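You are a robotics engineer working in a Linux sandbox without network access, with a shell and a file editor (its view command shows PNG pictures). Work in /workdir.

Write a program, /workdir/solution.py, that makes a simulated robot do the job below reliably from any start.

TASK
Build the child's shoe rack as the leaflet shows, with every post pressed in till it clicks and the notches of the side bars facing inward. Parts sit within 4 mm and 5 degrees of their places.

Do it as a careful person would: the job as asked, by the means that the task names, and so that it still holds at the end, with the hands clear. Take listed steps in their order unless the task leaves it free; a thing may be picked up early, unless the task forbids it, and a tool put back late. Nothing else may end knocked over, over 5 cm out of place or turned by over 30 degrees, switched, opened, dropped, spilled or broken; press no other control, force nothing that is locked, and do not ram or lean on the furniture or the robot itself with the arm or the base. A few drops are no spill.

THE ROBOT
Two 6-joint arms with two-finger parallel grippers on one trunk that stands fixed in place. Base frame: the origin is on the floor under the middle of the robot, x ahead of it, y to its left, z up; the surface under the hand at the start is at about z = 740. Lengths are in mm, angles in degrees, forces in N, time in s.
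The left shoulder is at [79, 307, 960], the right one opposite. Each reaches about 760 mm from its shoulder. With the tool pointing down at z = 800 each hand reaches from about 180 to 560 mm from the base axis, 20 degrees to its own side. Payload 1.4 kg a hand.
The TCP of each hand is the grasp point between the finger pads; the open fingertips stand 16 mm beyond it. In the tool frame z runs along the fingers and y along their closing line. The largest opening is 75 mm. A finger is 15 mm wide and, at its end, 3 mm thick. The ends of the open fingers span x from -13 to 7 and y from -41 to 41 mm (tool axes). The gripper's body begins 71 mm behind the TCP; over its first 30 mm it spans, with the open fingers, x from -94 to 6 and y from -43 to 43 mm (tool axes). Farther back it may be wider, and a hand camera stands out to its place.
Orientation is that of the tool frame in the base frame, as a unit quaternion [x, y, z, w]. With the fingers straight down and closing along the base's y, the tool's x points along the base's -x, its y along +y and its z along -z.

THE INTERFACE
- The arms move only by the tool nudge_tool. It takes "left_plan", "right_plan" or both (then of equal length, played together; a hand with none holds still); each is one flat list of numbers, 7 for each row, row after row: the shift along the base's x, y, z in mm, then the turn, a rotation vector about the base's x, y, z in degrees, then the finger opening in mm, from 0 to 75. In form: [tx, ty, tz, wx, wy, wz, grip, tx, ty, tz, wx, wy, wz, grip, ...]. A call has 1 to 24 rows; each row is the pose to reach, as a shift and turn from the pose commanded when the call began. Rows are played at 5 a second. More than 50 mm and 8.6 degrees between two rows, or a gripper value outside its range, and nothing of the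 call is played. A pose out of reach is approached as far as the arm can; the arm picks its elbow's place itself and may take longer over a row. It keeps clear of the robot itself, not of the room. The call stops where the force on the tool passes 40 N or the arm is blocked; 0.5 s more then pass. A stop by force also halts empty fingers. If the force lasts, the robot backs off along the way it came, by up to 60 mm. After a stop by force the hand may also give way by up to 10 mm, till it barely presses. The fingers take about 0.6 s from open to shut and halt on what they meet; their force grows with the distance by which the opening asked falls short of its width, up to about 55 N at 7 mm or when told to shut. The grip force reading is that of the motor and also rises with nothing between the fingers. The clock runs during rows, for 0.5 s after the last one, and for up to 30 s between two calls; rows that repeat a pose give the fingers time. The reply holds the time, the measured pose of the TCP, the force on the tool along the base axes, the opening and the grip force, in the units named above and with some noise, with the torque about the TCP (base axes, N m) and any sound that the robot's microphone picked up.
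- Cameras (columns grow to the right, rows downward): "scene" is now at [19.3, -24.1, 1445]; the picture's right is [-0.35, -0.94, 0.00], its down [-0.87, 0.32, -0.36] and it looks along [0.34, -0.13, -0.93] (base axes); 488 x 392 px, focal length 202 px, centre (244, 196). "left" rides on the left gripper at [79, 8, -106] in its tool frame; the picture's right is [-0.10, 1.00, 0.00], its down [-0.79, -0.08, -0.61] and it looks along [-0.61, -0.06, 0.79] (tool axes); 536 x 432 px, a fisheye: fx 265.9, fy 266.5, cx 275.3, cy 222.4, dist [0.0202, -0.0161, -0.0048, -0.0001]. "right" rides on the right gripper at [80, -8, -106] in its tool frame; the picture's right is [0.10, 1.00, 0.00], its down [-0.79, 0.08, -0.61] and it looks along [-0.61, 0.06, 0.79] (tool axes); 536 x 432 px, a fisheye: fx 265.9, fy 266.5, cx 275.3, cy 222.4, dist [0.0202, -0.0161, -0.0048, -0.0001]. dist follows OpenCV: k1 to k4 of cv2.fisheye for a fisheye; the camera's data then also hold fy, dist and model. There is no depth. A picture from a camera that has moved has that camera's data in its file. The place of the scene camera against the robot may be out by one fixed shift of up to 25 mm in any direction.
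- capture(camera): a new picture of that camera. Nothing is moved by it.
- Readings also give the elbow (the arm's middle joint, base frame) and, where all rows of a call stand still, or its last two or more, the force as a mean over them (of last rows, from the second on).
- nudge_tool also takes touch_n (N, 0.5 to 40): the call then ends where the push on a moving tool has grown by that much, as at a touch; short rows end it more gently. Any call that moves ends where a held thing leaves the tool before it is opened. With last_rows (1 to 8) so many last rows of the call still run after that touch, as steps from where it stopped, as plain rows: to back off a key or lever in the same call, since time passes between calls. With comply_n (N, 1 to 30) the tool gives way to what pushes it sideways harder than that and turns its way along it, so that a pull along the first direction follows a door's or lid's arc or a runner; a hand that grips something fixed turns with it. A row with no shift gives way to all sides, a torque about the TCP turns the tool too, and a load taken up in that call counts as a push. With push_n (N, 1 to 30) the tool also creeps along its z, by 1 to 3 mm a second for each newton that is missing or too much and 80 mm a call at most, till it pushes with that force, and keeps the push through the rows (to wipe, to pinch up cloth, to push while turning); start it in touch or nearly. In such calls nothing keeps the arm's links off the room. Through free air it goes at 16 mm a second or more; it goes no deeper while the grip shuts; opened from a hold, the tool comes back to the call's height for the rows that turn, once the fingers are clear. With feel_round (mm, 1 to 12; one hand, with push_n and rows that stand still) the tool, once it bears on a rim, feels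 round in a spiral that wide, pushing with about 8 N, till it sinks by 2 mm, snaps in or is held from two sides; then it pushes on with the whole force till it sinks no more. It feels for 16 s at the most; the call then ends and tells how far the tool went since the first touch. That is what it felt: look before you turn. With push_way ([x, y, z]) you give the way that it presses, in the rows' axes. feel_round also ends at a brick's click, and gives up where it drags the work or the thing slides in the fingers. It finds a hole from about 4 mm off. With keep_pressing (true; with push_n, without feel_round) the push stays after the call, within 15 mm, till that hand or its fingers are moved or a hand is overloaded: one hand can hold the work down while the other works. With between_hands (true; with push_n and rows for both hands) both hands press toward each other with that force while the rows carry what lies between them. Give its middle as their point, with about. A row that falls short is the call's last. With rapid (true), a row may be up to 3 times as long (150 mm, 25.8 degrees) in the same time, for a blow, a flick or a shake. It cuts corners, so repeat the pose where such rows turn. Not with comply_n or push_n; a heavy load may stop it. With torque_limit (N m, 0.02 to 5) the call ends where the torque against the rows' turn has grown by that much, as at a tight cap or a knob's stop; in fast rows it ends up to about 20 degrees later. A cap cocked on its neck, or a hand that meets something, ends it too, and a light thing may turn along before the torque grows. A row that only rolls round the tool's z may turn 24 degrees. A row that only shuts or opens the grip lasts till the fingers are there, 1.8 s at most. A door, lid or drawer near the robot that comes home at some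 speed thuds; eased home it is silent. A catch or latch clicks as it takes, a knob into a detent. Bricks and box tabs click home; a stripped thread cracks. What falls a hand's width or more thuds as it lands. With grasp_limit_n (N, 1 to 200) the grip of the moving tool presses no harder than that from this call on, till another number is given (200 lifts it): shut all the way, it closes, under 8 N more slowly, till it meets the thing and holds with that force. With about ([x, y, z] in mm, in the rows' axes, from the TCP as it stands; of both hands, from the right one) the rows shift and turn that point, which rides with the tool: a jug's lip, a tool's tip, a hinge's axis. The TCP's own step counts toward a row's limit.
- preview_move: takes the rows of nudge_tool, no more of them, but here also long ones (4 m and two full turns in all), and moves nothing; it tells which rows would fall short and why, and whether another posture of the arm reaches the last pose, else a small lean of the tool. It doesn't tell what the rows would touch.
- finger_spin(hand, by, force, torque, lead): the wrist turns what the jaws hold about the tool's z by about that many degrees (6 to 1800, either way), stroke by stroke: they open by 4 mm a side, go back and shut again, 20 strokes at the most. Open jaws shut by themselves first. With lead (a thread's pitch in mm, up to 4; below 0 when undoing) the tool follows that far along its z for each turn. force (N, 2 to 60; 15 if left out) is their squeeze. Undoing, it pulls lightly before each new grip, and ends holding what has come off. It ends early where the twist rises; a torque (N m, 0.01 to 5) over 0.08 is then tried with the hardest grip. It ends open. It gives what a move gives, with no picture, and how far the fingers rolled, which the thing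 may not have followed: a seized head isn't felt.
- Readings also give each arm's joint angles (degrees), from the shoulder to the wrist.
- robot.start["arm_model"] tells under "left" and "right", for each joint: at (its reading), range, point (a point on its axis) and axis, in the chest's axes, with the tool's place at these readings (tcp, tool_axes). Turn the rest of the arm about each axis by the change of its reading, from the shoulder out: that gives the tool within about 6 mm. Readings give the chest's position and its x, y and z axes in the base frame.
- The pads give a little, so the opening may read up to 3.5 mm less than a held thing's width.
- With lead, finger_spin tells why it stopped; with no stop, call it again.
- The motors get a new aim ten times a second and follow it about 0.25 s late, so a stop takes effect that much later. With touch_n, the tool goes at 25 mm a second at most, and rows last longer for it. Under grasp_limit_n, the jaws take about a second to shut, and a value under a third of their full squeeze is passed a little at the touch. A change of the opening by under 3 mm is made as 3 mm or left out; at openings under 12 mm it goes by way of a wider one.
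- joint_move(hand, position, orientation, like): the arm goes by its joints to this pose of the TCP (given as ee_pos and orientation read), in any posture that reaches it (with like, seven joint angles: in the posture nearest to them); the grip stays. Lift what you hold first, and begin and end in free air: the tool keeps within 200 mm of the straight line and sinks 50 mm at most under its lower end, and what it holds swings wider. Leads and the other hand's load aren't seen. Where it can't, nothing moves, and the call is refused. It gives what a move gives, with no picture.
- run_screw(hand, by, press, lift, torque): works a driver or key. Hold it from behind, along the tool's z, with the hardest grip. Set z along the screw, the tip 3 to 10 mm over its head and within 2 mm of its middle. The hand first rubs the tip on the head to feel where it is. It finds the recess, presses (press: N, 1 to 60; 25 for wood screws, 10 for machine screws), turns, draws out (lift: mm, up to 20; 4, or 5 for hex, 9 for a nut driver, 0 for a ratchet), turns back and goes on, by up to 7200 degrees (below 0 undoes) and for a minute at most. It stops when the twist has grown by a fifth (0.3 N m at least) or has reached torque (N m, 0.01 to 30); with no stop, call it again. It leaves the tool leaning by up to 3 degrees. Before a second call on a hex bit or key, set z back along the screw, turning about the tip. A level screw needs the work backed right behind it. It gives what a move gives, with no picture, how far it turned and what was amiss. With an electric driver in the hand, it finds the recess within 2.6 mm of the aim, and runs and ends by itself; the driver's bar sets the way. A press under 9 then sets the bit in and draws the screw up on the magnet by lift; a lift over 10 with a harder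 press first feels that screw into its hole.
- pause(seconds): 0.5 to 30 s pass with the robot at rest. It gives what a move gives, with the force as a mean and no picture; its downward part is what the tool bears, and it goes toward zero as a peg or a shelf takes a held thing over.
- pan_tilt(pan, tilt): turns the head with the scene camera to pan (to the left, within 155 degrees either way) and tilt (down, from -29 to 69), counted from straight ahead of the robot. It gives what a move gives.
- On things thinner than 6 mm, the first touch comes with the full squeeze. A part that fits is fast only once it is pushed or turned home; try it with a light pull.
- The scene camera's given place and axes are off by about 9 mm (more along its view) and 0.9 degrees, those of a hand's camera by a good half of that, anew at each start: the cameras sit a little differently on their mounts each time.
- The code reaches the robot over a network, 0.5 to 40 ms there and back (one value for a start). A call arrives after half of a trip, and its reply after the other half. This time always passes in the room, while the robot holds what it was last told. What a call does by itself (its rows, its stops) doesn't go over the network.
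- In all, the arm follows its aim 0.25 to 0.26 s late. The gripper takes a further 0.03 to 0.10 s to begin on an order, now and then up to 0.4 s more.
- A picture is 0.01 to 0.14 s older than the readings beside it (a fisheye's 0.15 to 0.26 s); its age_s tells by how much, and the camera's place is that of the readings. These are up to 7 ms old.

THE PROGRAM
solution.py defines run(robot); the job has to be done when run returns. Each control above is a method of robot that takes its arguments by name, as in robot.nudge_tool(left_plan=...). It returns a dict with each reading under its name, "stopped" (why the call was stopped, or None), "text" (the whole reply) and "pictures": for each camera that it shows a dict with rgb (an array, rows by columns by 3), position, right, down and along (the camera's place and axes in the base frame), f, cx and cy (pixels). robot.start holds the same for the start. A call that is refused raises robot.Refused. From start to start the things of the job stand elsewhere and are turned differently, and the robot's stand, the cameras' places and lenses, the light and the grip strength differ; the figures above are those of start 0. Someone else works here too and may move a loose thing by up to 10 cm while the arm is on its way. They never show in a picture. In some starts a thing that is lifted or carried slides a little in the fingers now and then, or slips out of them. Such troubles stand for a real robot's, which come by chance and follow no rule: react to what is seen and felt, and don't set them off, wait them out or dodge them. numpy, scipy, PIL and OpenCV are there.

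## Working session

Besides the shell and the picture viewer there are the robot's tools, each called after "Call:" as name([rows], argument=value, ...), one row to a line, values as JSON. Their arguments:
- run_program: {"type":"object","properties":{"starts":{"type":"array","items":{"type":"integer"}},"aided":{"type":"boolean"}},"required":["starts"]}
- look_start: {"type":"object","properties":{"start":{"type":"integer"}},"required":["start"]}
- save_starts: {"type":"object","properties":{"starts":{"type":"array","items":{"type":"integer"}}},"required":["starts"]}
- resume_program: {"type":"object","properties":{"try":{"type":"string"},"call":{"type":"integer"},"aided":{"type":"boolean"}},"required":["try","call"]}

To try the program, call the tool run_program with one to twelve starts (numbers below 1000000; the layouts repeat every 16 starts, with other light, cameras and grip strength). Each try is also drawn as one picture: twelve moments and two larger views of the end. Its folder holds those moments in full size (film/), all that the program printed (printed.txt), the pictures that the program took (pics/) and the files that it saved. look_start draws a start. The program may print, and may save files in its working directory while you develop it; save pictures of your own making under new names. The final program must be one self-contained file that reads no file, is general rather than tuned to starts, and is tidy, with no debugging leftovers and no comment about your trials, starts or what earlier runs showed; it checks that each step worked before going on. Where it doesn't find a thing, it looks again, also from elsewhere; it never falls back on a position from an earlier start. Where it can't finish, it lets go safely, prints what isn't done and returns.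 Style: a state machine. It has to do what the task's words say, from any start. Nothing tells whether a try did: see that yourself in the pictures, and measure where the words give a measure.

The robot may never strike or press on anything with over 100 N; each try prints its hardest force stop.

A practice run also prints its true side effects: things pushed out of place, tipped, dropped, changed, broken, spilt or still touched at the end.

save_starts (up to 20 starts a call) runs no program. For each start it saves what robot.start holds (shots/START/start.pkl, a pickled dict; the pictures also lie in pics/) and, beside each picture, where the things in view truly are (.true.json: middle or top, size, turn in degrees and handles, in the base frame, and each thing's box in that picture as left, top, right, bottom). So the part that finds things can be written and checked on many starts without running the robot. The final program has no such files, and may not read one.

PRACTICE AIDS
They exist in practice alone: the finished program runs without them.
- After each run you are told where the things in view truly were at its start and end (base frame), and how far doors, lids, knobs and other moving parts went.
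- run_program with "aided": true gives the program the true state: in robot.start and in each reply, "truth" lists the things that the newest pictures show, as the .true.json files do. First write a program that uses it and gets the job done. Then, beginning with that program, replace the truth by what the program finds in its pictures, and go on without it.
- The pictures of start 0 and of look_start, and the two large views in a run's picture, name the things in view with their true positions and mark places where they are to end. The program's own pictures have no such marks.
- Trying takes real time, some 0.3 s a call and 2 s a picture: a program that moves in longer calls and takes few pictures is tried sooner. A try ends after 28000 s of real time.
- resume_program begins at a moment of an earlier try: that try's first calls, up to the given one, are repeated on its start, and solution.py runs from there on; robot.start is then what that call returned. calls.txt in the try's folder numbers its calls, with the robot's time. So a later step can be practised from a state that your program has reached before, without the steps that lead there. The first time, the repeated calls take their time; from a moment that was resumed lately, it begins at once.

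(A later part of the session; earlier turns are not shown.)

```bash
cd /workdir && awk 'length>130 {print FILENAME": "FNR": "length}' src/*.py | head -20; ./mk.sh "" dev/drop.py; cat dev/drop.py; cat src/h_job.py
```

```text
src/e_room.py: 103: 133
src/g_plan.py: 20: 132
src/g_plan.py: 116: 136
src/g_plan.py: 274: 132
# practice only: lets parts fall on purpose, to exercise the recovery
PLANS = {0: {'middle bar': 55, 'top bar': -55}, 5: {'post': 0, 'rail': None}}
_carry = Job.carry
def carry(s):
    me = next((n for n in PLANS if np.allclose(pickle.load(open(f'/workdir/shots/{n}/start.pkl', 'rb'))['left_ee_pos'], s.robot.start['left_ee_pos'], atol=.3)), None)
    b = s.belief; part = next(b.held(h) for h in HANDS if b.held(h)); hand = part.hand
    if me is None or part.kind is not s.seat.kind or part.kind.name not in PLANS[me]: return _carry(s)
    roll = PLANS[me].pop(part.kind.name)
    if roll is not None:
        lo, hi = s.room.low + 60, s.room.high - 60; R = np.random.default_rng(1).uniform([*lo, 0], [*hi, 360], (1500, 3))
        rest = part.kind.rests[0] if roll else at(0, 0, 50) @ turn('y', 35)
        P = np.array([at(x, y, TABLE + 42 * bool(roll) + 20 * (not roll)) @ turn('z', a) @ turn('x', k * roll) @ rest @ at(0, 0, -20 * bool(roll)) for x, y, a in R for k in (1, -1)])
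        free = s.room.distance(moved_balls(P, part.kind.balls) * [1, 1, 0, 1] + [0, 0, TABLE + 70, 0], [part]).min(1)
        near = np.array([min(norm(apply(t.pose, t.kind.shape.points)[:, :2] - p[:2, 3]).min() for t in b.known() if not t.hand) for p in P])
        T = P @ inv(part.pose); c = s.planner.rate(hand, T, 60, 'pick', part) + (45 - free) / 5 + np.maximum(70 - near, 0) / 5
        log('DROP', part.kind.name, c.min(), P[c.argmin()][:3, 3]); s.reach(hand, T[c.argmin()], way=-UP)
    s.arms[hand].grip(60); s.robot.pause(seconds=1); s.arms[hand].withdraw(-way_in('pick', b.tool(hand)), 55); s.write_off(part)
    raise Trouble('dropped on purpose')
Job.carry = carry
# ---------------------------------------------------------------- the job

FORCES = {POST: (16, 20, 24, 28), MIDDLE_BAR: (10,), TOP_BAR: (10,), RAIL: (4,)}
RAIL_ENTRY = turn("y", -90) @ at(6.5 - RAIL.length / 2, 0, 3) @ turn("y", -3) @ at(RAIL.length / 2) @ turn("y", 90)
PECKS = np.vstack([0 * UP, 3 * RING[[0, 12, 4, 16, 8, 20]]])


class Seat:
    """Where a part belongs on the shelf, and how deep it goes in. It is done once a click or a look has borne that out."""

    def __init__(self, name, kind, T, depth):
        self.name, self.kind, self.pose, self.depth = name, kind, T, depth
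        self.part, self.done = None, False
        self.tries = self.presses = self.relays = self.troubles = 0

    def empty(self):
        self.part, self.done, self.presses = None, False, 0


def leaflet():
    """The steps of the leaflet, each a list of seats. The shelf's x points to the robot's left, its y toward the robot."""
    steps = []
    for storey, (level, bar) in enumerate((("lower", MIDDLE_BAR), ("upper", TOP_BAR))):
        up = at(0, 0, storey * STOREY)
        sides, rows = (("left", 1), ("right", -1)), (("far", -1), ("middle", 0), ("near", 1))
        steps.append([Seat(f"{level} {row} {side} post", POST, up @ at(x * SOCKET_X, y * SOCKET_Y, POST_MIDDLE), 18)
                      for row, y in rows if y for side, x in sides])
        steps.append([Seat(f"{side} {bar.name}", bar, up @ at(x * SOCKET_X, 0, BAR_FOOT) @ turn("z", 90 + 90 * x), 18)
                      for side, x in sides])
        steps.append([Seat(f"{level} {row} rail", RAIL, up @ at(0, y * NOTCH_PITCH, RAIL_MIDDLE) @ turn("y", 90), 15)
                      for row, y in rows])
    return steps


def feet(kind, T):
    """The lower end of an upright part, or both ends of a level one."""
    ends = apply(T, kind.ends)
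    return ends[ends[:, 2] < ends[:, 2].min() + 50]


class Job:
    """The state machine. Each state is a method that returns the name of the next, or raises Trouble."""

    PATIENCE = 10
    PARKS = {"left": tool([300, 470, 1020], 35, 10), "right": tool([300, -470, 1020], -35, 10)}

    def __init__(self, robot):
        self.robot, self.belief, self.arms = robot, Belief(robot.start), {}
        self.room, self.sight = Room(self.belief), Sight(self.belief)
        self.planner = Planner(self.belief, self.room, self.sight, robot.start)
        for hand in HANDS:
            self.arms[hand] = Arm(robot, hand, self.belief, self.arms)
            self.sight.find_fingers(hand, [View(hand, robot.start["pictures"][hand])])
        self.steps = leaflet()
        self.seat, self.move, self.later_seat, self.stowed = self.steps[0][0], None, None, []
        self.zones, self.reviews = {}, []

    def run(self, state="survey"):
        while state:
            try:
                state = getattr(self, state)()
            except Exception as trouble:
                print(f"{self.seat.name}, {state}: {trouble}")
                if state == "finish":
                    return
                if state in ("pick", "hand_over", "set_down", "fit", "lay"):
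                    self.planner.shun(self.move, 6 if isinstance(trouble, NoWay) else 1)
                if state in ("fit", "lay", "secure", "press") and not isinstance(trouble, NoWay):
                    self.belief.shelf.misses = max(self.belief.shelf.misses, 1)
                self.seat.troubles += 1
                state = "finish" if self.seat.troubles > self.PATIENCE else "recover"

    # Getting about.

    def claim(self, hand, T, force=0):
        """The room that an arm needs at T; to press, it has to aim far below."""
        kin = self.belief.kin[hand]
        q = kin.inverse(T)
        bend = self.arms[hand].bend(q, T[:3, 3], -force * UP)
        return self.room.body(hand, q + np.outer([0, 0.35, 0.7, 1.05], bend), 40, self.belief.held(hand)).reshape(-1, 4)

    def reach(self, hand, T, opening=None, way=None, claim=None):
        """Takes a hand to T, exactly if the way in is given. The other hand makes room, also for what is claimed."""
        belief, arm, other = self.belief, self.arms[hand], OTHER[hand]
        q = arm.kin.inverse(T)
        if arm.kin.margin(q) < 1:
            raise NoWay("a pose is out of reach")
        width = max(arm.width, opening or 0)
        may_park = not belief.held(other) and norm(between(belief.tool(other), self.PARKS[other])[:3]) > 60
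        needed = np.vstack([self.claim(hand, T)] + ([] if claim is None else [claim]))
        crowded = may_park and ball_gaps(needed, self.room.body(other, belief.angles(other), WIDE)) < 40
        vias = None if crowded else self.room.route(hand, q, width)
        if vias is None and may_park and T is not self.PARKS[hand]:
            self.reach(other, self.PARKS[other])
        if vias is None:
            vias = self.room.route(hand, q, width)
        if vias is None:
            raise NoWay(f"the {hand} arm finds no free way")
        if opening:
            arm.opening = opening
        if way is None:
            arm.travel([*vias, q])
        else:
            arm.settle(T, way, vias)
        self.check_load(hand)

    def write_off(self, part):
        """The part is not where it was believed to be: it will have to be looked for."""
        for seat in itertools.chain(*self.steps):
            if seat.part is part:
                seat.empty()
        self.belief.lose(part)

    def check_load(self, hand):
        part = self.belief.held(hand)
        if part and self.arms[hand].width < part.kind.width - 7:
            self.write_off(part)
            raise Trouble(f"the {part.kind.name} has slipped out of the fingers")

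    def let_go(self, move, way):
        arm = self.arms[move.hand]
        arm.grip(move.opening)
        arm.withdraw(-way, HOVER)

    # Looking.

    def look(self, hand):
        """Takes a picture, corrects the belief by it, and looks in it for whatever is missing or has been moved."""
        belief = self.belief
        self.arms[hand].wait()
        view = self.sight.view(hand, self.robot.capture(camera=hand)["pictures"][hand])
        self.sight.follow_known(view)
        self.sight.discover(view, (self.room.window - 480, self.room.window + 10))
        for thing in belief.known():
            patience = 1 if thing.kind is RAIL and not thing.seen else 3
            if thing.misses >= patience and thing.kind.width and not (thing.built or thing.hand):
                self.write_off(thing)
        if self.room.low is not None:
            self.room.take_stock()
        return view

    def look_at(self, hand, points, distance, **wishes):
        T = self.planner.lookout(hand, points, distance, **wishes)
        if T is None:
            return None
        try:
            self.reach(hand, T, WIDE)
        except NoWay:
            return None
        return self.look(hand)

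    def look_over(self, hand, zone):
        """Looks at a patch of the table, each time from another side."""
        points = np.array([[min(zone[0] + x, self.room.window), zone[1] + y, TABLE + 20]
                           for x in (-110, 0, 110) for y in (-110, 0, 110)])
        view = self.look_at(hand, points, 330, unlike=self.zones[zone])
        self.zones[zone].append(self.belief.camera(hand)[:3, 3])
        return view

    def misfit(self, part, place):
        """From each foot of a part to where it belongs."""
        gaps = feet(part.kind, place)[None] - feet(part.kind, self.belief.where(part))[:, None]
        return gaps[np.arange(len(gaps)), norm(gaps).argmin(1)]

    def unsure(self, part, axes=slice(0, 2)):
        """How well the feet of a part are known against the shelf, in mm: sideways unless other axes are named."""
        T = self.belief.where(part)
        doubt = self.belief.doubt(part, self.belief.thing_moves(self.belief.shelf))
        return max(np.sqrt(np.diag(carried(doubt, T, at(*foot)))[axes].sum()) for foot in feet(part.kind, T))

    def watch(self, hand, part, **wishes):
        """The hand looks at the feet of a post or bar, and at what bears them, from the side: along the jaws if it is held."""
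        T = self.belief.where(part)
        across = self.belief.tool(part.hand)[:3, 1] if part.hand else T[:3, 0]
        rises, distance = ((-25, 0, 15), 210) if part.kind is POST else ((-100, -25, 0, 15), 240)
        points = np.vstack([feet(part.kind, T) + rise * UP for rise in rises])
        return self.look_at(hand, points, distance, across=across, part=part, **wishes)

    def poll_rails(self, seats):
        """For both halves of the rail in each seat, the sum of what views from several sides say for and against it."""
        belief, eyes, votes = self.belief, [], np.zeros((len(seats), 2))
        for rise, hand in itertools.product((0.9, 0.65, 2.5, 1.2), HANDS):
            halves = [[apply(belief.shelf.pose @ seat.pose, np.outer([50, 140], way)) for way in (UP, -UP)] for seat in seats]
            points = np.array(halves)[(votes > -0.5) & (votes < 0.1)].reshape(-1, 3)
            if not len(points):
                break
            view = self.look_at(hand, points, 250, across=3 * unit(belief.shelf.pose[:3, 1] + rise * UP), unlike=eyes)
            eyes.append(belief.camera(hand)[:3, 3])
            if view and not belief.shelf.misses:
                votes += [self.sight.vote_on_rail(view, seat.part, belief.shelf.pose @ seat.pose) for seat in seats]
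        return votes

    # Taking hold.

    def take_hold(self, move):
        """Comes up to a part, looks whether it still is where it was, and grips it."""
        belief, arm, part = self.belief, self.arms[move.hand], move.part
        way = way_in(move.action, move.tool)
        T = moved_with(part.kind, move.place, belief.where(part), move.tool)
        claim = self.claim(move.hand, T, FORCES[part.kind][-1] * (move.action == "press"))
        self.reach(move.hand, shifted(T, -HOVER * way), move.opening, way, claim)
        if not part.base:
            self.belief.unsettle(part)
        seen = part.seen
        self.look(move.hand)
        if part.pose is not None and part.seen == seen and (part.misses or not part.built):
            self.reach(move.hand, shifted(T, -(HOVER + 35) * way), way=way)
            self.look(move.hand)
        if part.pose is None or part.misses:
            if part.pose is not None and not part.hand and not self.belief.shelf.misses:
                self.write_off(part)
            raise Trouble(f"the {part.kind.name} is not where it was")
        before, T = T, moved_with(part.kind, move.place, belief.where(part), move.tool)
        if norm(between(before, T) * [1, 1, 1, 60, 60, 60]) > 22:
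            raise Trouble(f"the {part.kind.name} has been moved")
        for _ in range(3):
            arm.settle(T, way)
            if norm(between(belief.tool(move.hand), T)[:3]) < 2.5:
                break
        arm.grip(0)
        if arm.width < part.kind.width - 3.6:
            self.let_go(move, way)
            if not part.hand:
                self.write_off(part)
            raise Trouble(f"the fingers missed the {part.kind.name}")

    def lay_in_jaws(self, part):
        """The jaws have squared the part up, unless their opening shows that it sits askew."""
        across = np.abs(part.pose[1, :3])
        width = part.kind.width if part.kind.round or across[0] > across[2] else 25.3
        if self.arms[part.hand].width < width - 0.3:
            self.belief.clamp(part)
        else:
            self.belief.loosen(part, self.belief.tool(part.hand), spread(2.5, 4))
            self.look(part.hand)

    # Putting in.

    def goal(self, place, shift):
        """The pose of the hand that brings its part to a shifted place, both given in the shelf's axes."""
        move, place = self.move, self.belief.shelf.pose @ shifted(place, shift)
        return moved_with(move.part.kind, move.tool @ move.part.pose, place, move.tool)

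    def come_over(self, place):
        """Brings the held part over its seat and looks at the rack from that hand. Returns the room that the arm needs."""
        move, seat = self.move, self.seat
        claim = self.claim(move.hand, self.goal(seat.pose, 0), FORCES[seat.kind][-1])
        self.reach(move.hand, self.goal(place, (seat.depth + 28) * UP), way=-UP, claim=claim)
        if seat.tries:
            self.lay_in_jaws(move.part)
        self.belief.unsettle(move.part)
        self.belief.unsettle(self.belief.shelf, 0.4)
        self.look(move.hand)
        return claim

    def check_goal(self):
        move, T = self.move, self.goal(self.seat.pose, 0)
        if self.belief.shelf.misses:
            raise Trouble("the shelf is not where it was")
        cost = self.planner.rate(move.hand, T[None], move.opening, "fit", move.part)[0]
        if norm(between(move.tool, T)[:3]) > 25 or np.isinf(cost):
            raise Trouble(f"the {move.part.kind.name} or the shelf has moved")

    def hover(self, place, height, good, lined_up=False):
        """Settles at a height over a place till the held part is in line with it, to about so many mm."""
        hand, part = self.move.hand, self.move.part
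        for again in range(4):
            off = norm(self.misfit(part, self.belief.shelf.pose @ place)[:, :2]).max()
            if (again or lined_up) and off < good + 0.15 * again:
< truncated lines 293-399 >
...ne")["pictures"]["scene"])
            self.sight.discover(overview, (150, 700))
            if belief.shelf.pose is not None:
                break
        else:
            raise Trouble("the shelf is not to be seen")
        room.window, room.leaflet_end = self.sight.back_of_table(overview) + [-15, 15]
        x, y = belief.shelf.pose[:2, 3]
        zones = [(x, y + 130), (x - 90, y + 330), (x + 100, y + 330), (x, y - 130), (x - 60, y - 330), (x + 60, y - 330),
                 (x, y + 500), (x - 130, y), (x + 130, y)]
        self.zones = {zone: [] for zone in zones}
        for hand, tour in (("left", zones[:3]), ("right", zones[3:6])):
            views = [view for view in (self.look_over(hand, zone) for zone in tour) if view]
            if not views or not self.sight.find_fingers(hand, views):
                raise Trouble(f"the {hand} camera doesn't make out its fingers")
        for zone in zones[6:] + zones[:3]:
            if len(belief.known()) < len(KIT):
                self.look_over("left" if zone[1] >= y else "right", zone)
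        if any(store.pose is None for store in belief.of(*STORES)):
            raise Trouble("the post block or the rail holder is not to be seen")
        room.window, room.leaflet_end = self.sight.back_of_table(overview) + [-8, 8]
        room.take_stock()
        return "choose"

    def choose(self):
        """Picks the next seat in the leaflet's order, and the part and hand for it."""
        if self.room.low is None:
            return "survey"
        if self.belief.shelf.misses:
            return "review"
        if any(self.belief.held(hand) for hand in HANDS):
            return "carry"
        seats = next((left for left in ([s for s in step if not s.done] for step in self.steps) if left), None)
        if not seats:
            return "finish"
        self.seat = min(seats, key=lambda seat: (seat.part is None) != (seat.kind is RAIL))
        self.planner.whim = 0.7 * min(self.seat.troubles, 3) + 0.1 * self.seat.troubles
        if any(t.pose is None and t.searches < 2 for t in self.belief.things):
            return "search"
        if self.seat.part:
            return {POST: "press", RAIL: "check_rails"}.get(self.seat.kind, "check_bar")
        self.later_seat, self.move = self.rescue() or (None, None)
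        if self.move:
            return "pick"
        parts = self.loose(self.seat.kind)
        parts = [part for part in parts if part.base is self.belief.shelf] or parts
        if not parts:
            return "search"
        surcharges = self.planner.standing_aside(parts, self.loose(MIDDLE_BAR)) if self.seat.kind is POST else None
        self.seat, self.move = self.planner.pick(parts, seats if self.seat.kind in BARS else [self.seat], surcharges)[0]
        if np.isinf(self.move.cost):
            if any(t.pose is None for t in self.belief.of(self.seat.kind)):
                return "search"
            raise Trouble(f"no hand can bring a {self.seat.kind.name} there")
        return "pick"

    def review(self):
        """Looks at the shelf from above, where it may have been pushed."""
        shelf = self.belief.shelf
        free = [hand for hand in HANDS if not self.belief.held(hand)]
        hand = free[len(self.reviews) % len(free)]
        self.belief.unsettle(shelf, 2)
        points = apply(shelf.pose, [(1.2 * x, 1.5 * y, 20) for x, y in SOCKETS + [(0, 0)]])
        self.look_at(hand, points, 350, unlike=self.reviews[-4:])
        self.reviews.append(self.belief.camera(hand)[:3, 3])
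        if shelf.misses:
            raise Trouble("the shelf is not where it was")
        return "choose"

    def search(self):
        """Looks over the table for a missing part, first where it was last seen."""
        part = min((t for t in self.belief.things if t.pose is None), key=lambda t: t.searches)
        part.searches += 1
        self.seat.troubles += part.searches % 4 == 0
        if self.seat.troubles > self.PATIENCE:
            raise Trouble(f"no {self.seat.kind.name} is to be found")
        self.zones.setdefault(tuple(part.last_seen), [])
        zone = min(self.zones, key=lambda z: norm(z - part.last_seen) + 130 * len(self.zones[z]))
        self.look_over("left" if zone[1] + 30 * (-1) ** part.searches > 0 else "right", zone)
        return "choose"

    def pick(self):
        move = self.move
        self.take_hold(move)
        store = move.part.base
        self.belief.hand_to(move.part, move.hand)
        if store:
            self.belief.unsettle(store, 0.6)
        self.arms[move.hand].withdraw(UP, HOVER)
        self.check_load(move.hand)
        self.lay_in_jaws(move.part)
        return "carry"

    def carry(self):
        part = next(self.belief.held(hand) for hand in HANDS if self.belief.held(hand))
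        if part.kind is self.seat.kind:
            self.move = self.planner.carry(part, self.seat)
        else:
            self.move = self.planner.stow(part, self.later_seat, self.future_of(part.kind)[1])
        if np.isinf(self.move.cost):
            self.lay_aside(part)
            raise Trouble(f"the {part.kind.name} is held so that it can't be fitted")
        self.seat.relays += self.move.action != "fit"
        if self.seat.relays > 6:
            self.seat.relays -= 3
            raise Trouble(f"the {part.kind.name} is passed on again and again")
        return "lay" if self.move.action == "fit" and part.kind is RAIL else self.move.action

    def hand_over(self):
        move, part = self.move, self.move.part
        self.reach(move.hand, move.tool)
        self.belief.unsettle(part)
        self.look(move.hand)
        self.take_hold(move.partner)
        self.belief.hand_to(part, move.partner.hand)
        self.let_go(move, way_in("meet", move.tool))
        self.check_load(move.partner.hand)
        self.lay_in_jaws(part)
        return "carry"

    def set_down(self):
        """Stands a bar on the table, to take it anew with another grasp or hand."""
        belief, move, part = self.belief, self.move, self.move.part
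        self.reach(move.hand, shifted(move.tool, HOVER * UP), way=-UP, claim=self.claim(move.hand, move.tool))
        self.belief.unsettle(part)
        self.look(move.hand)
        T = shifted(move.place @ inv(part.pose), -UP)
        if self.room.clearance(move.hand, belief.kin[move.hand].inverse(T), move.opening) < -4:
            raise Trouble("the bar has slid in the fingers")
        self.arms[move.hand].settle(T, -UP)
        belief.put(part, move.place, spread([2, 2, 0.2], [0.2, 0.2, 2]), belief.shelf)
        part.base = None
        self.let_go(move, way_in("pick", move.tool))
        return "choose"

    def fit(self):
        """Lines the held post or bar up over its seat by both cameras, and lowers it in; if need be, a little aside."""
        move, seat, part = self.move, self.seat, self.move.part
        claim, watcher, eyes = self.come_over(seat.pose), OTHER[move.hand], []
        for _ in range(3):
            seen = part.seen
            self.watch(watcher, part, unlike=eyes, avoid=claim)
            eyes.append(self.belief.camera(watcher)[:3, 3])
            if part.seen > seen and self.unsure(part) < 1.6 and self.unsure(part, [2]) < 3:
                break
        if self.unsure(part) > 2.8 + 0.5 * seat.troubles:
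            raise Trouble(f"the {part.kind.name} and its seat are not seen well enough")
        self.check_goal()
        height = seat.depth + np.clip(4 + 2 * self.unsure(part, [2]), 7, 15)
        self.hover(seat.pose, height, 1.0)
        self.belief.unsettle(part, 0.3)
        self.look(move.hand)
        self.look(watcher)
        self.arms[move.hand].take_clicks()
        seat.tries += 1
        for peck in PECKS if part.kind is POST else [PECKS[max(seat.tries - 2, 0) % len(PECKS)]]:
            self.hover(shifted(seat.pose, peck), height, 1.0, not peck.any())
            if self.lower(shifted(seat.pose, peck), height):
                return "secure"
            self.arms[move.hand].withdraw(UP, height - self.height() + 8)
            self.belief.unsettle(part, 0.5)
            self.look(watcher)
        raise Trouble(f"the {part.kind.name} doesn't go in")

    def lay(self):
        """A rail goes in with one end first, slides on till that end touches the back of its notch, and is then levelled."""
        seat, arm = self.seat, self.arms[self.move.hand]
        place = shifted(seat.pose, 1.3 * PECKS[max(seat.tries - 1, 0) % len(PECKS)])
        entry, height = place @ RAIL_ENTRY, seat.depth + 11
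        self.come_over(entry)
        self.check_goal()
        self.hover(entry, height, 2.0)
        seat.tries += 1
        arm.glide(self.goal(entry, -0.5 * UP), -UP, height, 4.5)
        arm.shove(self.goal(entry, [-12, 0, 0]))
        arm.shove(self.goal(place, [-4, 0, -2]))
        if self.height() > 11:
            raise Trouble("the rail doesn't go in")
        arm.shove(self.goal(place, [-1, 0, 2]))
        return "secure"

    def secure(self):
        """The part is in its seat: it is pressed home, and the hand lets go."""
        belief, move, seat, part = self.belief, self.move, self.seat, self.move.part
        if part.kind is not RAIL:
            self.push_home(move.hand)
        if part.kind is POST and not seat.done and (seat.tries < 3 or not self.is_seen_in()):
            seat.empty()
            belief.unsettle(part, 2)
            raise Trouble("the post hasn't clicked")
        belief.put(part, belief.shelf.pose @ seat.pose, SEATED, belief.shelf)
        seat.part, part.built, part.side = part, True, 9
        self.planner.shunned.clear()
        self.let_go(move, way_in("pick", move.tool))
        belief.unsettle(belief.shelf, 1 if part.kind is RAIL else 0.5)
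        return "choose"

    def press(self):
        """Takes hold of a post that has not clicked, or of a bar that stands too high, and presses it again."""
        seat = self.seat
        if seat.presses >= 3:
            print(f"{seat.name}: pressed three times, but it is not sure that it is home")
            seat.done = True
            return "choose"
        move = self.move = self.planner.easiest(seat.part, "press")
        if np.isinf(move.cost):
            raise Trouble("no hand can press it")
        self.take_hold(move)
        self.push_home(move.hand)
        self.let_go(move, -UP)
        return "choose"

    def check_bar(self):
        """Measures whether a bar has sunk all the way onto both its posts."""
        belief, seat, bar = self.belief, self.seat, self.seat.part
        belief.put(bar, belief.shelf.pose @ seat.pose, spread([1, 1, 4], [2, 1, 0.5]), belief.shelf)
        watcher, eyes = OTHER[self.move.hand], []
        self.look(watcher)
        for hand in (watcher, OTHER[watcher], watcher):
            high = self.misfit(bar, belief.shelf.pose @ seat.pose)[:, 2].min() < -3
            if bar.misses or self.unsure(bar, [2]) > 1.5 or high:
                self.watch(hand, bar, unlike=eyes)
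                eyes.append(belief.camera(hand)[:3, 3])
        if bar.misses > 2 and not belief.shelf.misses:
            self.write_off(bar)
            raise Trouble(f"the {bar.kind.name} is not on its posts")
        if high:
            return "press"
        belief.put(bar, belief.shelf.pose @ seat.pose, SEATED, belief.shelf)
        seat.done = True
        return "choose"

    def check_rails(self):
        """Looks whether the rails lie in their notches. One that rides on a bar, or is gone, is to be laid anew."""
        belief = self.belief
        seats = [seat for step in self.steps if self.seat in step for seat in step if not seat.done]
        astray = []
        for seat, (left, right) in zip(seats, self.poll_rails(seats) < -0.35):
            seat.done = not (left or right) or seat.tries > 3
            if not seat.done:
                lean, rail = int(left) - int(right), seat.part
                place = shifted(seat.pose, [4 * lean, 0, 12 - 5 * abs(lean)]) @ turn("y", -2.5 * lean)
                belief.put(rail, belief.shelf.pose @ place, spread([2.5, 5, 2], [1.8, 1, 0.1]), belief.shelf)
                rail.built = False
                seat.empty()
                astray.append(seat)
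            elif left or right:
                print(f"{seat.name}: laid several times, but it is not sure that it lies in its notches")
        if astray:
            self.seat = astray[0]
            for hand in HANDS:
                self.look(hand)
            raise Trouble("the rail doesn't lie in its notches")
        return "choose"

    def recover(self):
        """Frees the hands from wherever they are, so that the job can be planned anew."""
        for hand, arm in self.arms.items():
            self.check_load(hand)
            part = self.belief.held(hand)
            if not part and not 0 < arm.opening < arm.width + 6:
                arm.grip(arm.opening or max(36, arm.width + 20))
            gap = self.room.clearance(hand, self.belief.angles(hand), arm.width, part)
            if gap < 10:
                near_other = gap < self.room.clearance(hand, self.belief.angles(hand), arm.width, part, alone=True)
                with contextlib.suppress(Trouble):
                    arm.withdraw(-self.belief.tool(hand)[:3, 2] if near_other else UP, 45)
        return "choose"

    def lay_aside(self, part):
        """Lowers a held part onto a free place on the table, and lets go."""
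        hand, room = part.hand, self.room
        kin = self.belief.kin[hand]
        for x, y, azimuth, tilt in self.planner.random.uniform([*room.low, -90, 0], [*room.high, 90, 45], (400, 4)):
            T = tool([x, y, TABLE], azimuth, tilt)
            balls = np.vstack([moved_balls(T @ part.pose, part.kind.balls), moved_balls(T, hand_balls(40)[0])])
            T = shifted(T, (TABLE + 2 - np.min(balls[:, 2] - balls[:, 3])) * UP)
            q = kin.inverse(np.array([shifted(T, rise * UP) for rise in (0, 15, HOVER)]))
            if kin.margin(q).min() > 8 and room.clearance(hand, q[1:], 40, part, alone=True).min() > 14:
                self.reach(hand, shifted(T, HOVER * UP), way=-UP, claim=self.claim(hand, T))
                self.arms[hand].settle(T, -UP)
                self.write_off(part)
                self.let_go(Move(0, "set_down", hand, part, None, T, 40), -UP)
                return

    def finish(self):
        """Puts down what is still held, takes the hands away and says what is not done."""
        for hand in HANDS:
            try:
                self.recover()
                if self.belief.held(hand):
                    self.lay_aside(self.belief.held(hand))
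                self.reach(hand, self.PARKS[hand])
            except Trouble as trouble:
                print(f"the {hand} hand is not parked: {trouble}")
        missing = [seat.name for step in self.steps for seat in step if not seat.done]
        print("Not done: " + ", ".join(missing) if missing else "The rack is built.")


def run(robot):
    Job(robot).run()
```

```bash
cd /workdir && sed -n 103p src/e_room.py; sed -n '20p;116p;274p' src/g_plan.py; sed -n 290,402p src/h_job.py
```

```text
        hubs = ends[0] + random.uniform(-0.2, 1.2, (2 * count, 6)) * (ends[1] - ends[0]) + random.normal(0, 12 * DEG, (2 * count, 6))
    return [Grasp(turn("z", side) @ at(0, 0, 21) @ turn("y", roll) @ pinch([0, along, 0], 90, tilt, depth), opening, cost, not roll)
        draws = np.random.default_rng(round(10 * self.whim)).uniform([290, -50, 1060, 0, -1, 0], [420, 50, 1170, 360, 1, 360], (400, 6))
        azimuth, tilt, right, down, far = self.random.uniform([-150, -15, -0.7, -0.8, 0.75], [150, 65, 0.7, 0.2, 1.5], (count, 5)).T

    def push_on(self, force):
        """Pushes a bar that has caught on its way down the posts; whether that brings it home."""
        belief, arm = self.belief, self.arms[self.move.hand]
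        gaps = self.misfit(self.move.part, belief.shelf.pose @ self.seat.pose)
        if belief.shelf.misses or norm(gaps[:, :2]).max() > 6 or np.ptp(gaps[:, 2]) > 14:
            return False
        arm.press(arm.q, belief.tool(arm.hand)[:3, 3], force)
        arm.relax(arm.q)
        return self.is_seen_in()

    def is_seen_in(self):
        """Whether the held part has sunk into its seat; it may have tipped or missed, which only a picture tells."""
        belief, part = self.belief, self.move.part
        belief.jolt(part.hand)
        belief.unsettle(part, 0.6)
        belief.unsettle(belief.shelf, 0.4)
        self.look(OTHER[part.hand])
        belief.jolt(part.hand)
        gaps = self.misfit(part, belief.shelf.pose @ self.seat.pose) * ([3, 3, 1] if part.kind is POST else [0.65, 0.65, 1])
        return norm(gaps).max() < 7.5 and not belief.shelf.misses

    def push_home(self, hand):
        """Presses a post ever harder till it clicks; a bar only needs a light push."""
        arm, seat = self.arms[hand], self.seat
        q, seat.presses = arm.q, seat.presses + 1
        try:
            for force in FORCES[seat.kind]:
                if not arm.clicks:
                    arm.press(q, self.belief.tool(hand)[:3, 3], force)
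        except Trouble as trouble:
            print(f"{seat.name}: {trouble}")
        seat.done = arm.take_clicks() > 0 and seat.kind is POST
        self.belief.unsettle(self.belief.shelf, 0.7)
        try:
            arm.relax(q)
        except Trouble:
            with contextlib.suppress(Trouble):
                self.reach(OTHER[hand], self.PARKS[OTHER[hand]])
            with contextlib.suppress(Trouble):
                arm.relax(q)

    # Thinking ahead.

    def future_of(self, kind):
        """The seats for a kind of bar; and which seats will be filled, and which loose kinds used up, by its turn."""
        step = next(i for i, step in enumerate(self.steps) if step[0].kind is kind)
        filled = [seat for seat in itertools.chain(*self.steps[:step]) if not seat.part]
        return self.steps[step], (filled, (POST, MIDDLE_BAR) if kind is TOP_BAR else ())

    def loose(self, *kinds):
        return [t for t in self.belief.of(*kinds) if t.pose is not None and not t.built]

    def rescue(self):
        """A seat and a move that takes up its bar ahead of its turn, or None.

        A bar is moved if the growing rack would put it out of reach, or if, once its posts are in,
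        it would have to be set down and taken anew.
        """
        for kind in BARS:
            bars, (seats, future) = self.loose(kind), self.future_of(kind)
            due = future[0] == self.steps[self.steps.index(seats) - 1]
            with self.room.foreseen(*future):
                later = [self.planner.easiest(bar, "pick").cost for bar in bars if future[0]]
            urgent = [bar for bar, cost in zip(bars, later) if self.stowed.count(bar) < 3
                      and (due or cost > self.planner.easiest(bar, "pick").cost + 5)]
            with self.room.foreseen(*future):
                plans = self.planner.pick(bars, seats) if urgent else ()
            for seat, plan in plans:
                if plan.part in urgent and plan.cost > self.planner.CHEAP:
                    move = self.planner.stow(plan.part, seat, future)
                    if move.cost < plan.cost + (1.5 if due else -3):
                        self.stowed.append(plan.part)
                        return seat, move
        return None

    # The states.

    def survey(self):
        """Finds the shelf from the head, then the other things and the arms' errors from the hands."""
        belief, room = self.belief, self.room
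        for hand in HANDS:
            self.reach(hand, self.PARKS[hand], WIDE)
        for head in (None, (0, 58), (-15, 66), (15, 50)):
            if head:
                self.robot.pan_tilt(pan=head[0], tilt=head[1])
            overview = self.sight.view("scene", self.robot.capture(camera="scene")["pictures"]["scene"])
            self.sight.discover(overview, (150, 700))
            if belief.shelf.pose is not None:
                break
        else:
            raise Trouble("the shelf is not to be seen")
        room.window, room.leaflet_end = self.sight.back_of_table(overview) + [-15, 15]
        x, y = belief.shelf.pose[:2, 3]
        zones = [(x, y + 130), (x - 90, y + 330), (x + 100, y + 330), (x, y - 130), (x - 60, y - 330), (x + 60, y - 330),
                 (x, y + 500), (x - 130, y), (x + 130, y)]
        self.zones = {zone: [] for zone in zones}
        for hand, tour in (("left", zones[:3]), ("right", zones[3:6])):
            views = [view for view in (self.look_over(hand, zone) for zone in tour) if view]
            if not views or not self.sight.find_fingers(hand, views):
                raise Trouble(f"the {hand} camera doesn't make out its fingers")
        for zone in zones[6:] + zones[:3]:
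            if len(belief.known()) < len(KIT):
                self.look_over("left" if zone[1] >= y else "right", zone)
        if any(store.pose is None for store in belief.of(*STORES)):
            raise Trouble("the post block or the rail holder is not to be seen")
        room.window, room.leaflet_end = self.sight.back_of_table(overview) + [-8, 8]
        room.take_stock()
        return "choose"

    def choose(self):
        """Picks the next seat in the leaflet's order, and the part and hand for it."""
        if self.room.low is None:
```

```bash
cd /workdir && cat > dev/x.py <<'EOF'
from ed import sub
sub('src/e_room.py', "        hubs = ends[0] + random.uniform(-0.2, 1.2, (2 * count, 6)) * (ends[1] - ends[0]) + random.normal(0, 12 * DEG, (2 * count, 6))",
"        hubs = ends[0] + random.uniform(-0.2, 1.2, (2 * count, 6)) * (ends[1] - ends[0])\n        hubs += random.normal(0, 12 * DEG, hubs.shape)")
sub('src/g_plan.py', "    return [Grasp(turn(\"z\", side) @ at(0, 0, 21) @ turn(\"y\", roll) @ pinch([0, along, 0], 90, tilt, depth), opening, cost, not roll)",
"    return [Grasp(turn(\"z\", side) @ at(0, 0, 21) @ turn(\"y\", roll) @ pinch([0, along, 0], 90, tilt, depth),\n                  opening, cost, not roll)",
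"        draws = np.random.default_rng(round(10 * self.whim)).uniform([290, -50, 1060, 0, -1, 0], [420, 50, 1170, 360, 1, 360], (400, 6))",
"        random = np.random.default_rng(round(10 * self.whim))\n        draws = random.uniform([290, -50, 1060, 0, -1, 0], [420, 50, 1170, 360, 1, 360], (400, 6))",
"        azimuth, tilt, right, down, far = self.random.uniform([-150, -15, -0.7, -0.8, 0.75], [150, 65, 0.7, 0.2, 1.5], (count, 5)).T",
"        draws = self.random.uniform([-150, -15, -0.7, -0.8, 0.75], [150, 65, 0.7, 0.2, 1.5], (count, 5))\n        azimuth, tilt, right, down, far = draws.T")
EOF
(cd dev && python x.py); awk 'length>130 {print FILENAME": "FNR": "length}' src/*.py; ./mk.sh "" dev/drop.py; timeout 300 python dev/fake.py 9 | tail -3; ./mk.sh "" dev/drop.py; tail -5 solution.py; cp -r src src_bak_026
```

```text
MB 95
        T = P @ inv(part.pose); c = s.planner.rate(hand, T, 60, 'pick', part) + (45 - free) / 5 + np.maximum(70 - near, 0) / 5
        log('DROP', part.kind.name, c.min(), P[c.argmin()][:3, 3]); s.reach(hand, T[c.argmin()], way=-UP)
    s.arms[hand].grip(60); s.robot.pause(seconds=1); s.arms[hand].withdraw(-way_in('pick', b.tool(hand)), 55); s.write_off(part)
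    raise Trouble('dropped on purpose')
Job.carry = carry
```

```bash
cd /workdir && cat dev/fk.sh; timeout 300 python dev/fake.py 9 2>&1 | tail -8; sed -n 1,200p dev/fake.py | tail -50
```

```text
#!/bin/bash
# fk.sh flip  (background, both cores)
export OMP_NUM_THREADS=1
python fake.py $1 0 1 2 3 4 5 6 7 > f0.txt 2>&1 & sleep 2; python fake.py $1 8 9 10 11 12 13 14 15 > f1.txt 2>&1; wait; ./fs.sh
MB 96
        elif s.w[h]>28:
            p=s.job.move.part; y=np.abs(s.k[h].forward(s.q[h])[:3,1]@b.where(p)[:3,:3]); s.w[h]=(p.kind.width if p.kind.round or y[0]>y[2] else 25)-3
        return s.pause(0)
    def pause(s,seconds):
        r={'text':'','stopped':None}
        for h in HANDS:
            T=s.k[h].forward(s.q[h]); q=np.zeros(7); q[JOINTS]=s.q[h]/DEG
            r.update({h+'_joint angles':q,h+'_ee_pos':T[:3,3],h+'_orientation':Rotation.from_matrix(T[:3,:3]).as_quat(),h+'_grip_width':s.w[h]})
        return r
def run(n,flip=0,verbose=False,prepare=None):
    L=LAY[n]; rb=Fake(n); job=rb.job=Job(rb); b=job.belief; t0=time.time(); log=[]
    def discover(view,depths):
        if b.shelf.pose is None: b.put(b.shelf,L['shelf'],spread(1,.1))
        elif b.things[1].pose is None:
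            for t,k in zip(b.things[1:3],('block','holder')):
                b.put(t,L[k],spread(1,.1)); kind,slots,d=STORES[t.kind]
                for p,x in zip(b.of(kind),slots[::-1]): b.put(p,t.pose@x,d,t)
            for p,x in zip(b.of(RAIL)[::-1],L['loose rails']): b.put(p,x,spread(1,.1))
            for kind,k in((MIDDLE_BAR,'middle'),(TOP_BAR,'top')):
                for i,(p,x) in enumerate(zip(b.of(kind),L[k])): b.put(p,x@turn('z',180*(flip>>i&1)),spread(1,.1))
            if prepare: prepare(job)
    def follow(view,t):
        if t.kind is RAIL and (t.hand or t.built): return
        X=inv(b.camera(view.name))@b.where(t); P,o=job.sight.outline(view,t.kind,X,job.sight.surroundings(view.name,[t]))
        if len(P)<12: return
        uv,nn,mv=view.linearise(X,P,o); J=(nn[:,None]@mv)[:,0]; H=J.T@J*4*min(1,80/len(J)); H=np.linalg.inv(np.eye(6)+H@(spread([.9,.9,.3],.15) if t.kind is RAIL else spread(.2,.15)))@H
        b.observe_thing(view.name,t,Fit(X,H,np.zeros(6),1,len(P))); t.seen+=1
    vote=job.sight.vote_on_rail
    def vote_on_rail(v,*a):
        r=[.08*(x!=0) for x in vote(v,*a)]; log.append('v%d%d'%(r[0]>0,r[1]>0)); return r
    job.sight.vote_on_rail=vote_on_rail; job.sight.discover=discover; job.sight.follow=follow; job.sight.back_of_table=lambda v:L['wall'][[0,2]]; job.sight.find_fingers=lambda h,v:True
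    for a in job.arms.values():
        def press(q,p,f,a=a): rb.pressing=True; Arm.press(a,q,p,f); a.clicks+=1
        def relax(q,a=a): Arm.relax(a,q); rb.pressing=False
        a.press,a.relax=press,relax
    for name in 'survey choose review search pick carry hand_over set_down fit lay secure press check_bar check_rails recover finish'.split():
        def wrap(name=name,f=getattr(job,name)):
            job.state=name; t=time.time(); m=job.move
            if name in('pick','hand_over','set_down','fit','lay'): log.append((m.part.kind.name[0].upper() if name=='pick' else '')+name[0]+m.hand[0]+('%.0f'%m.cost if name in('pick','fit') else ''))
            r=f()
            if verbose: print('  ',job.seat.name,name,'%.1fs'%(time.time()-t),rb.calls,rb.pics,job.move and (job.move.hand,round(job.move.cost,1),job.move.tool[:3,3],job.move.tool[:3,2]))
            return r
        setattr(job,name,wrap)
    try: job.run()
    except Exception: traceback.print_exc()
    print(f'L{n}',f'{time.time()-t0:.0f}s calls',rb.calls,'pics',rb.pics,'rows',rb.rows,'worst',rb.worst,' '.join(log),flush=True)
    return job
if __name__=='__main__':
    for a in sys.argv[2:]: run(int(a),int(sys.argv[1][0]),'v' in sys.argv[1])
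    import resource; print('MB',resource.getrusage(resource.RUSAGE_SELF).ru_maxrss//1024)
```

```bash
cd /workdir && (timeout 400 python dev/fake.py 0 9 2>&1 | tail -3 | cut -c1-300) & cd /workdir; sleep 3; (timeout 400 python dev/fake.py 0 12 2>&1 | tail -3 | cut -c1-300); wait; ./mk.sh "" dev/drop.py; python -c "import ast;ast.parse(open('solution.py').read())"
```

```text
The rack is built.
L12 77s calls 293 pics 96 rows 2655 worst (-1, 'pick', 'upper far rail', 'right') Mpl8 sl Ppl0 fl0 Ppl1 fl1 Ppl0 fl0 Ppl1 fl1 Mpl1 fl0 Mpl2 fl0 Rpr2 lr Rpr1 lr Rpr1 lr v11 v11 v11 v11 v11 v11 Tpl7 sl Tpl12 sl Ppl0 fl0 Ppl3 fl2 Ppl0 fl0 Ppl1 fl1 Tpr2 fr0 Tpl2 fl0 Rpr7 lr Rpr6 lr Rpr6 lr v11 v11 v11 v
MB 499
The rack is built.
L9 84s calls 314 pics 102 rows 2789 worst (3, 'pick', 'upper far rail', 'right') Mpl9 sl Ppl0 fl0 Ppl7 hl fr1 Ppl0 fl0 Ppl2 fl2 Mpl2 fl1 Mpr4 fr0 Rpr2 lr Rpr2 lr Rpr2 lr v11 v11 v11 v11 v11 v11 Tpl12 sl Tpl7 sl Ppl1 fl0 Ppl8 hl fr1 Ppl1 fl0 Ppl5 fl4 Tpr2 fr0 Tpl2 fl0 Rpr7 lr Rpr6 lr Rpr6 lr v11 v11 
MB 490
```

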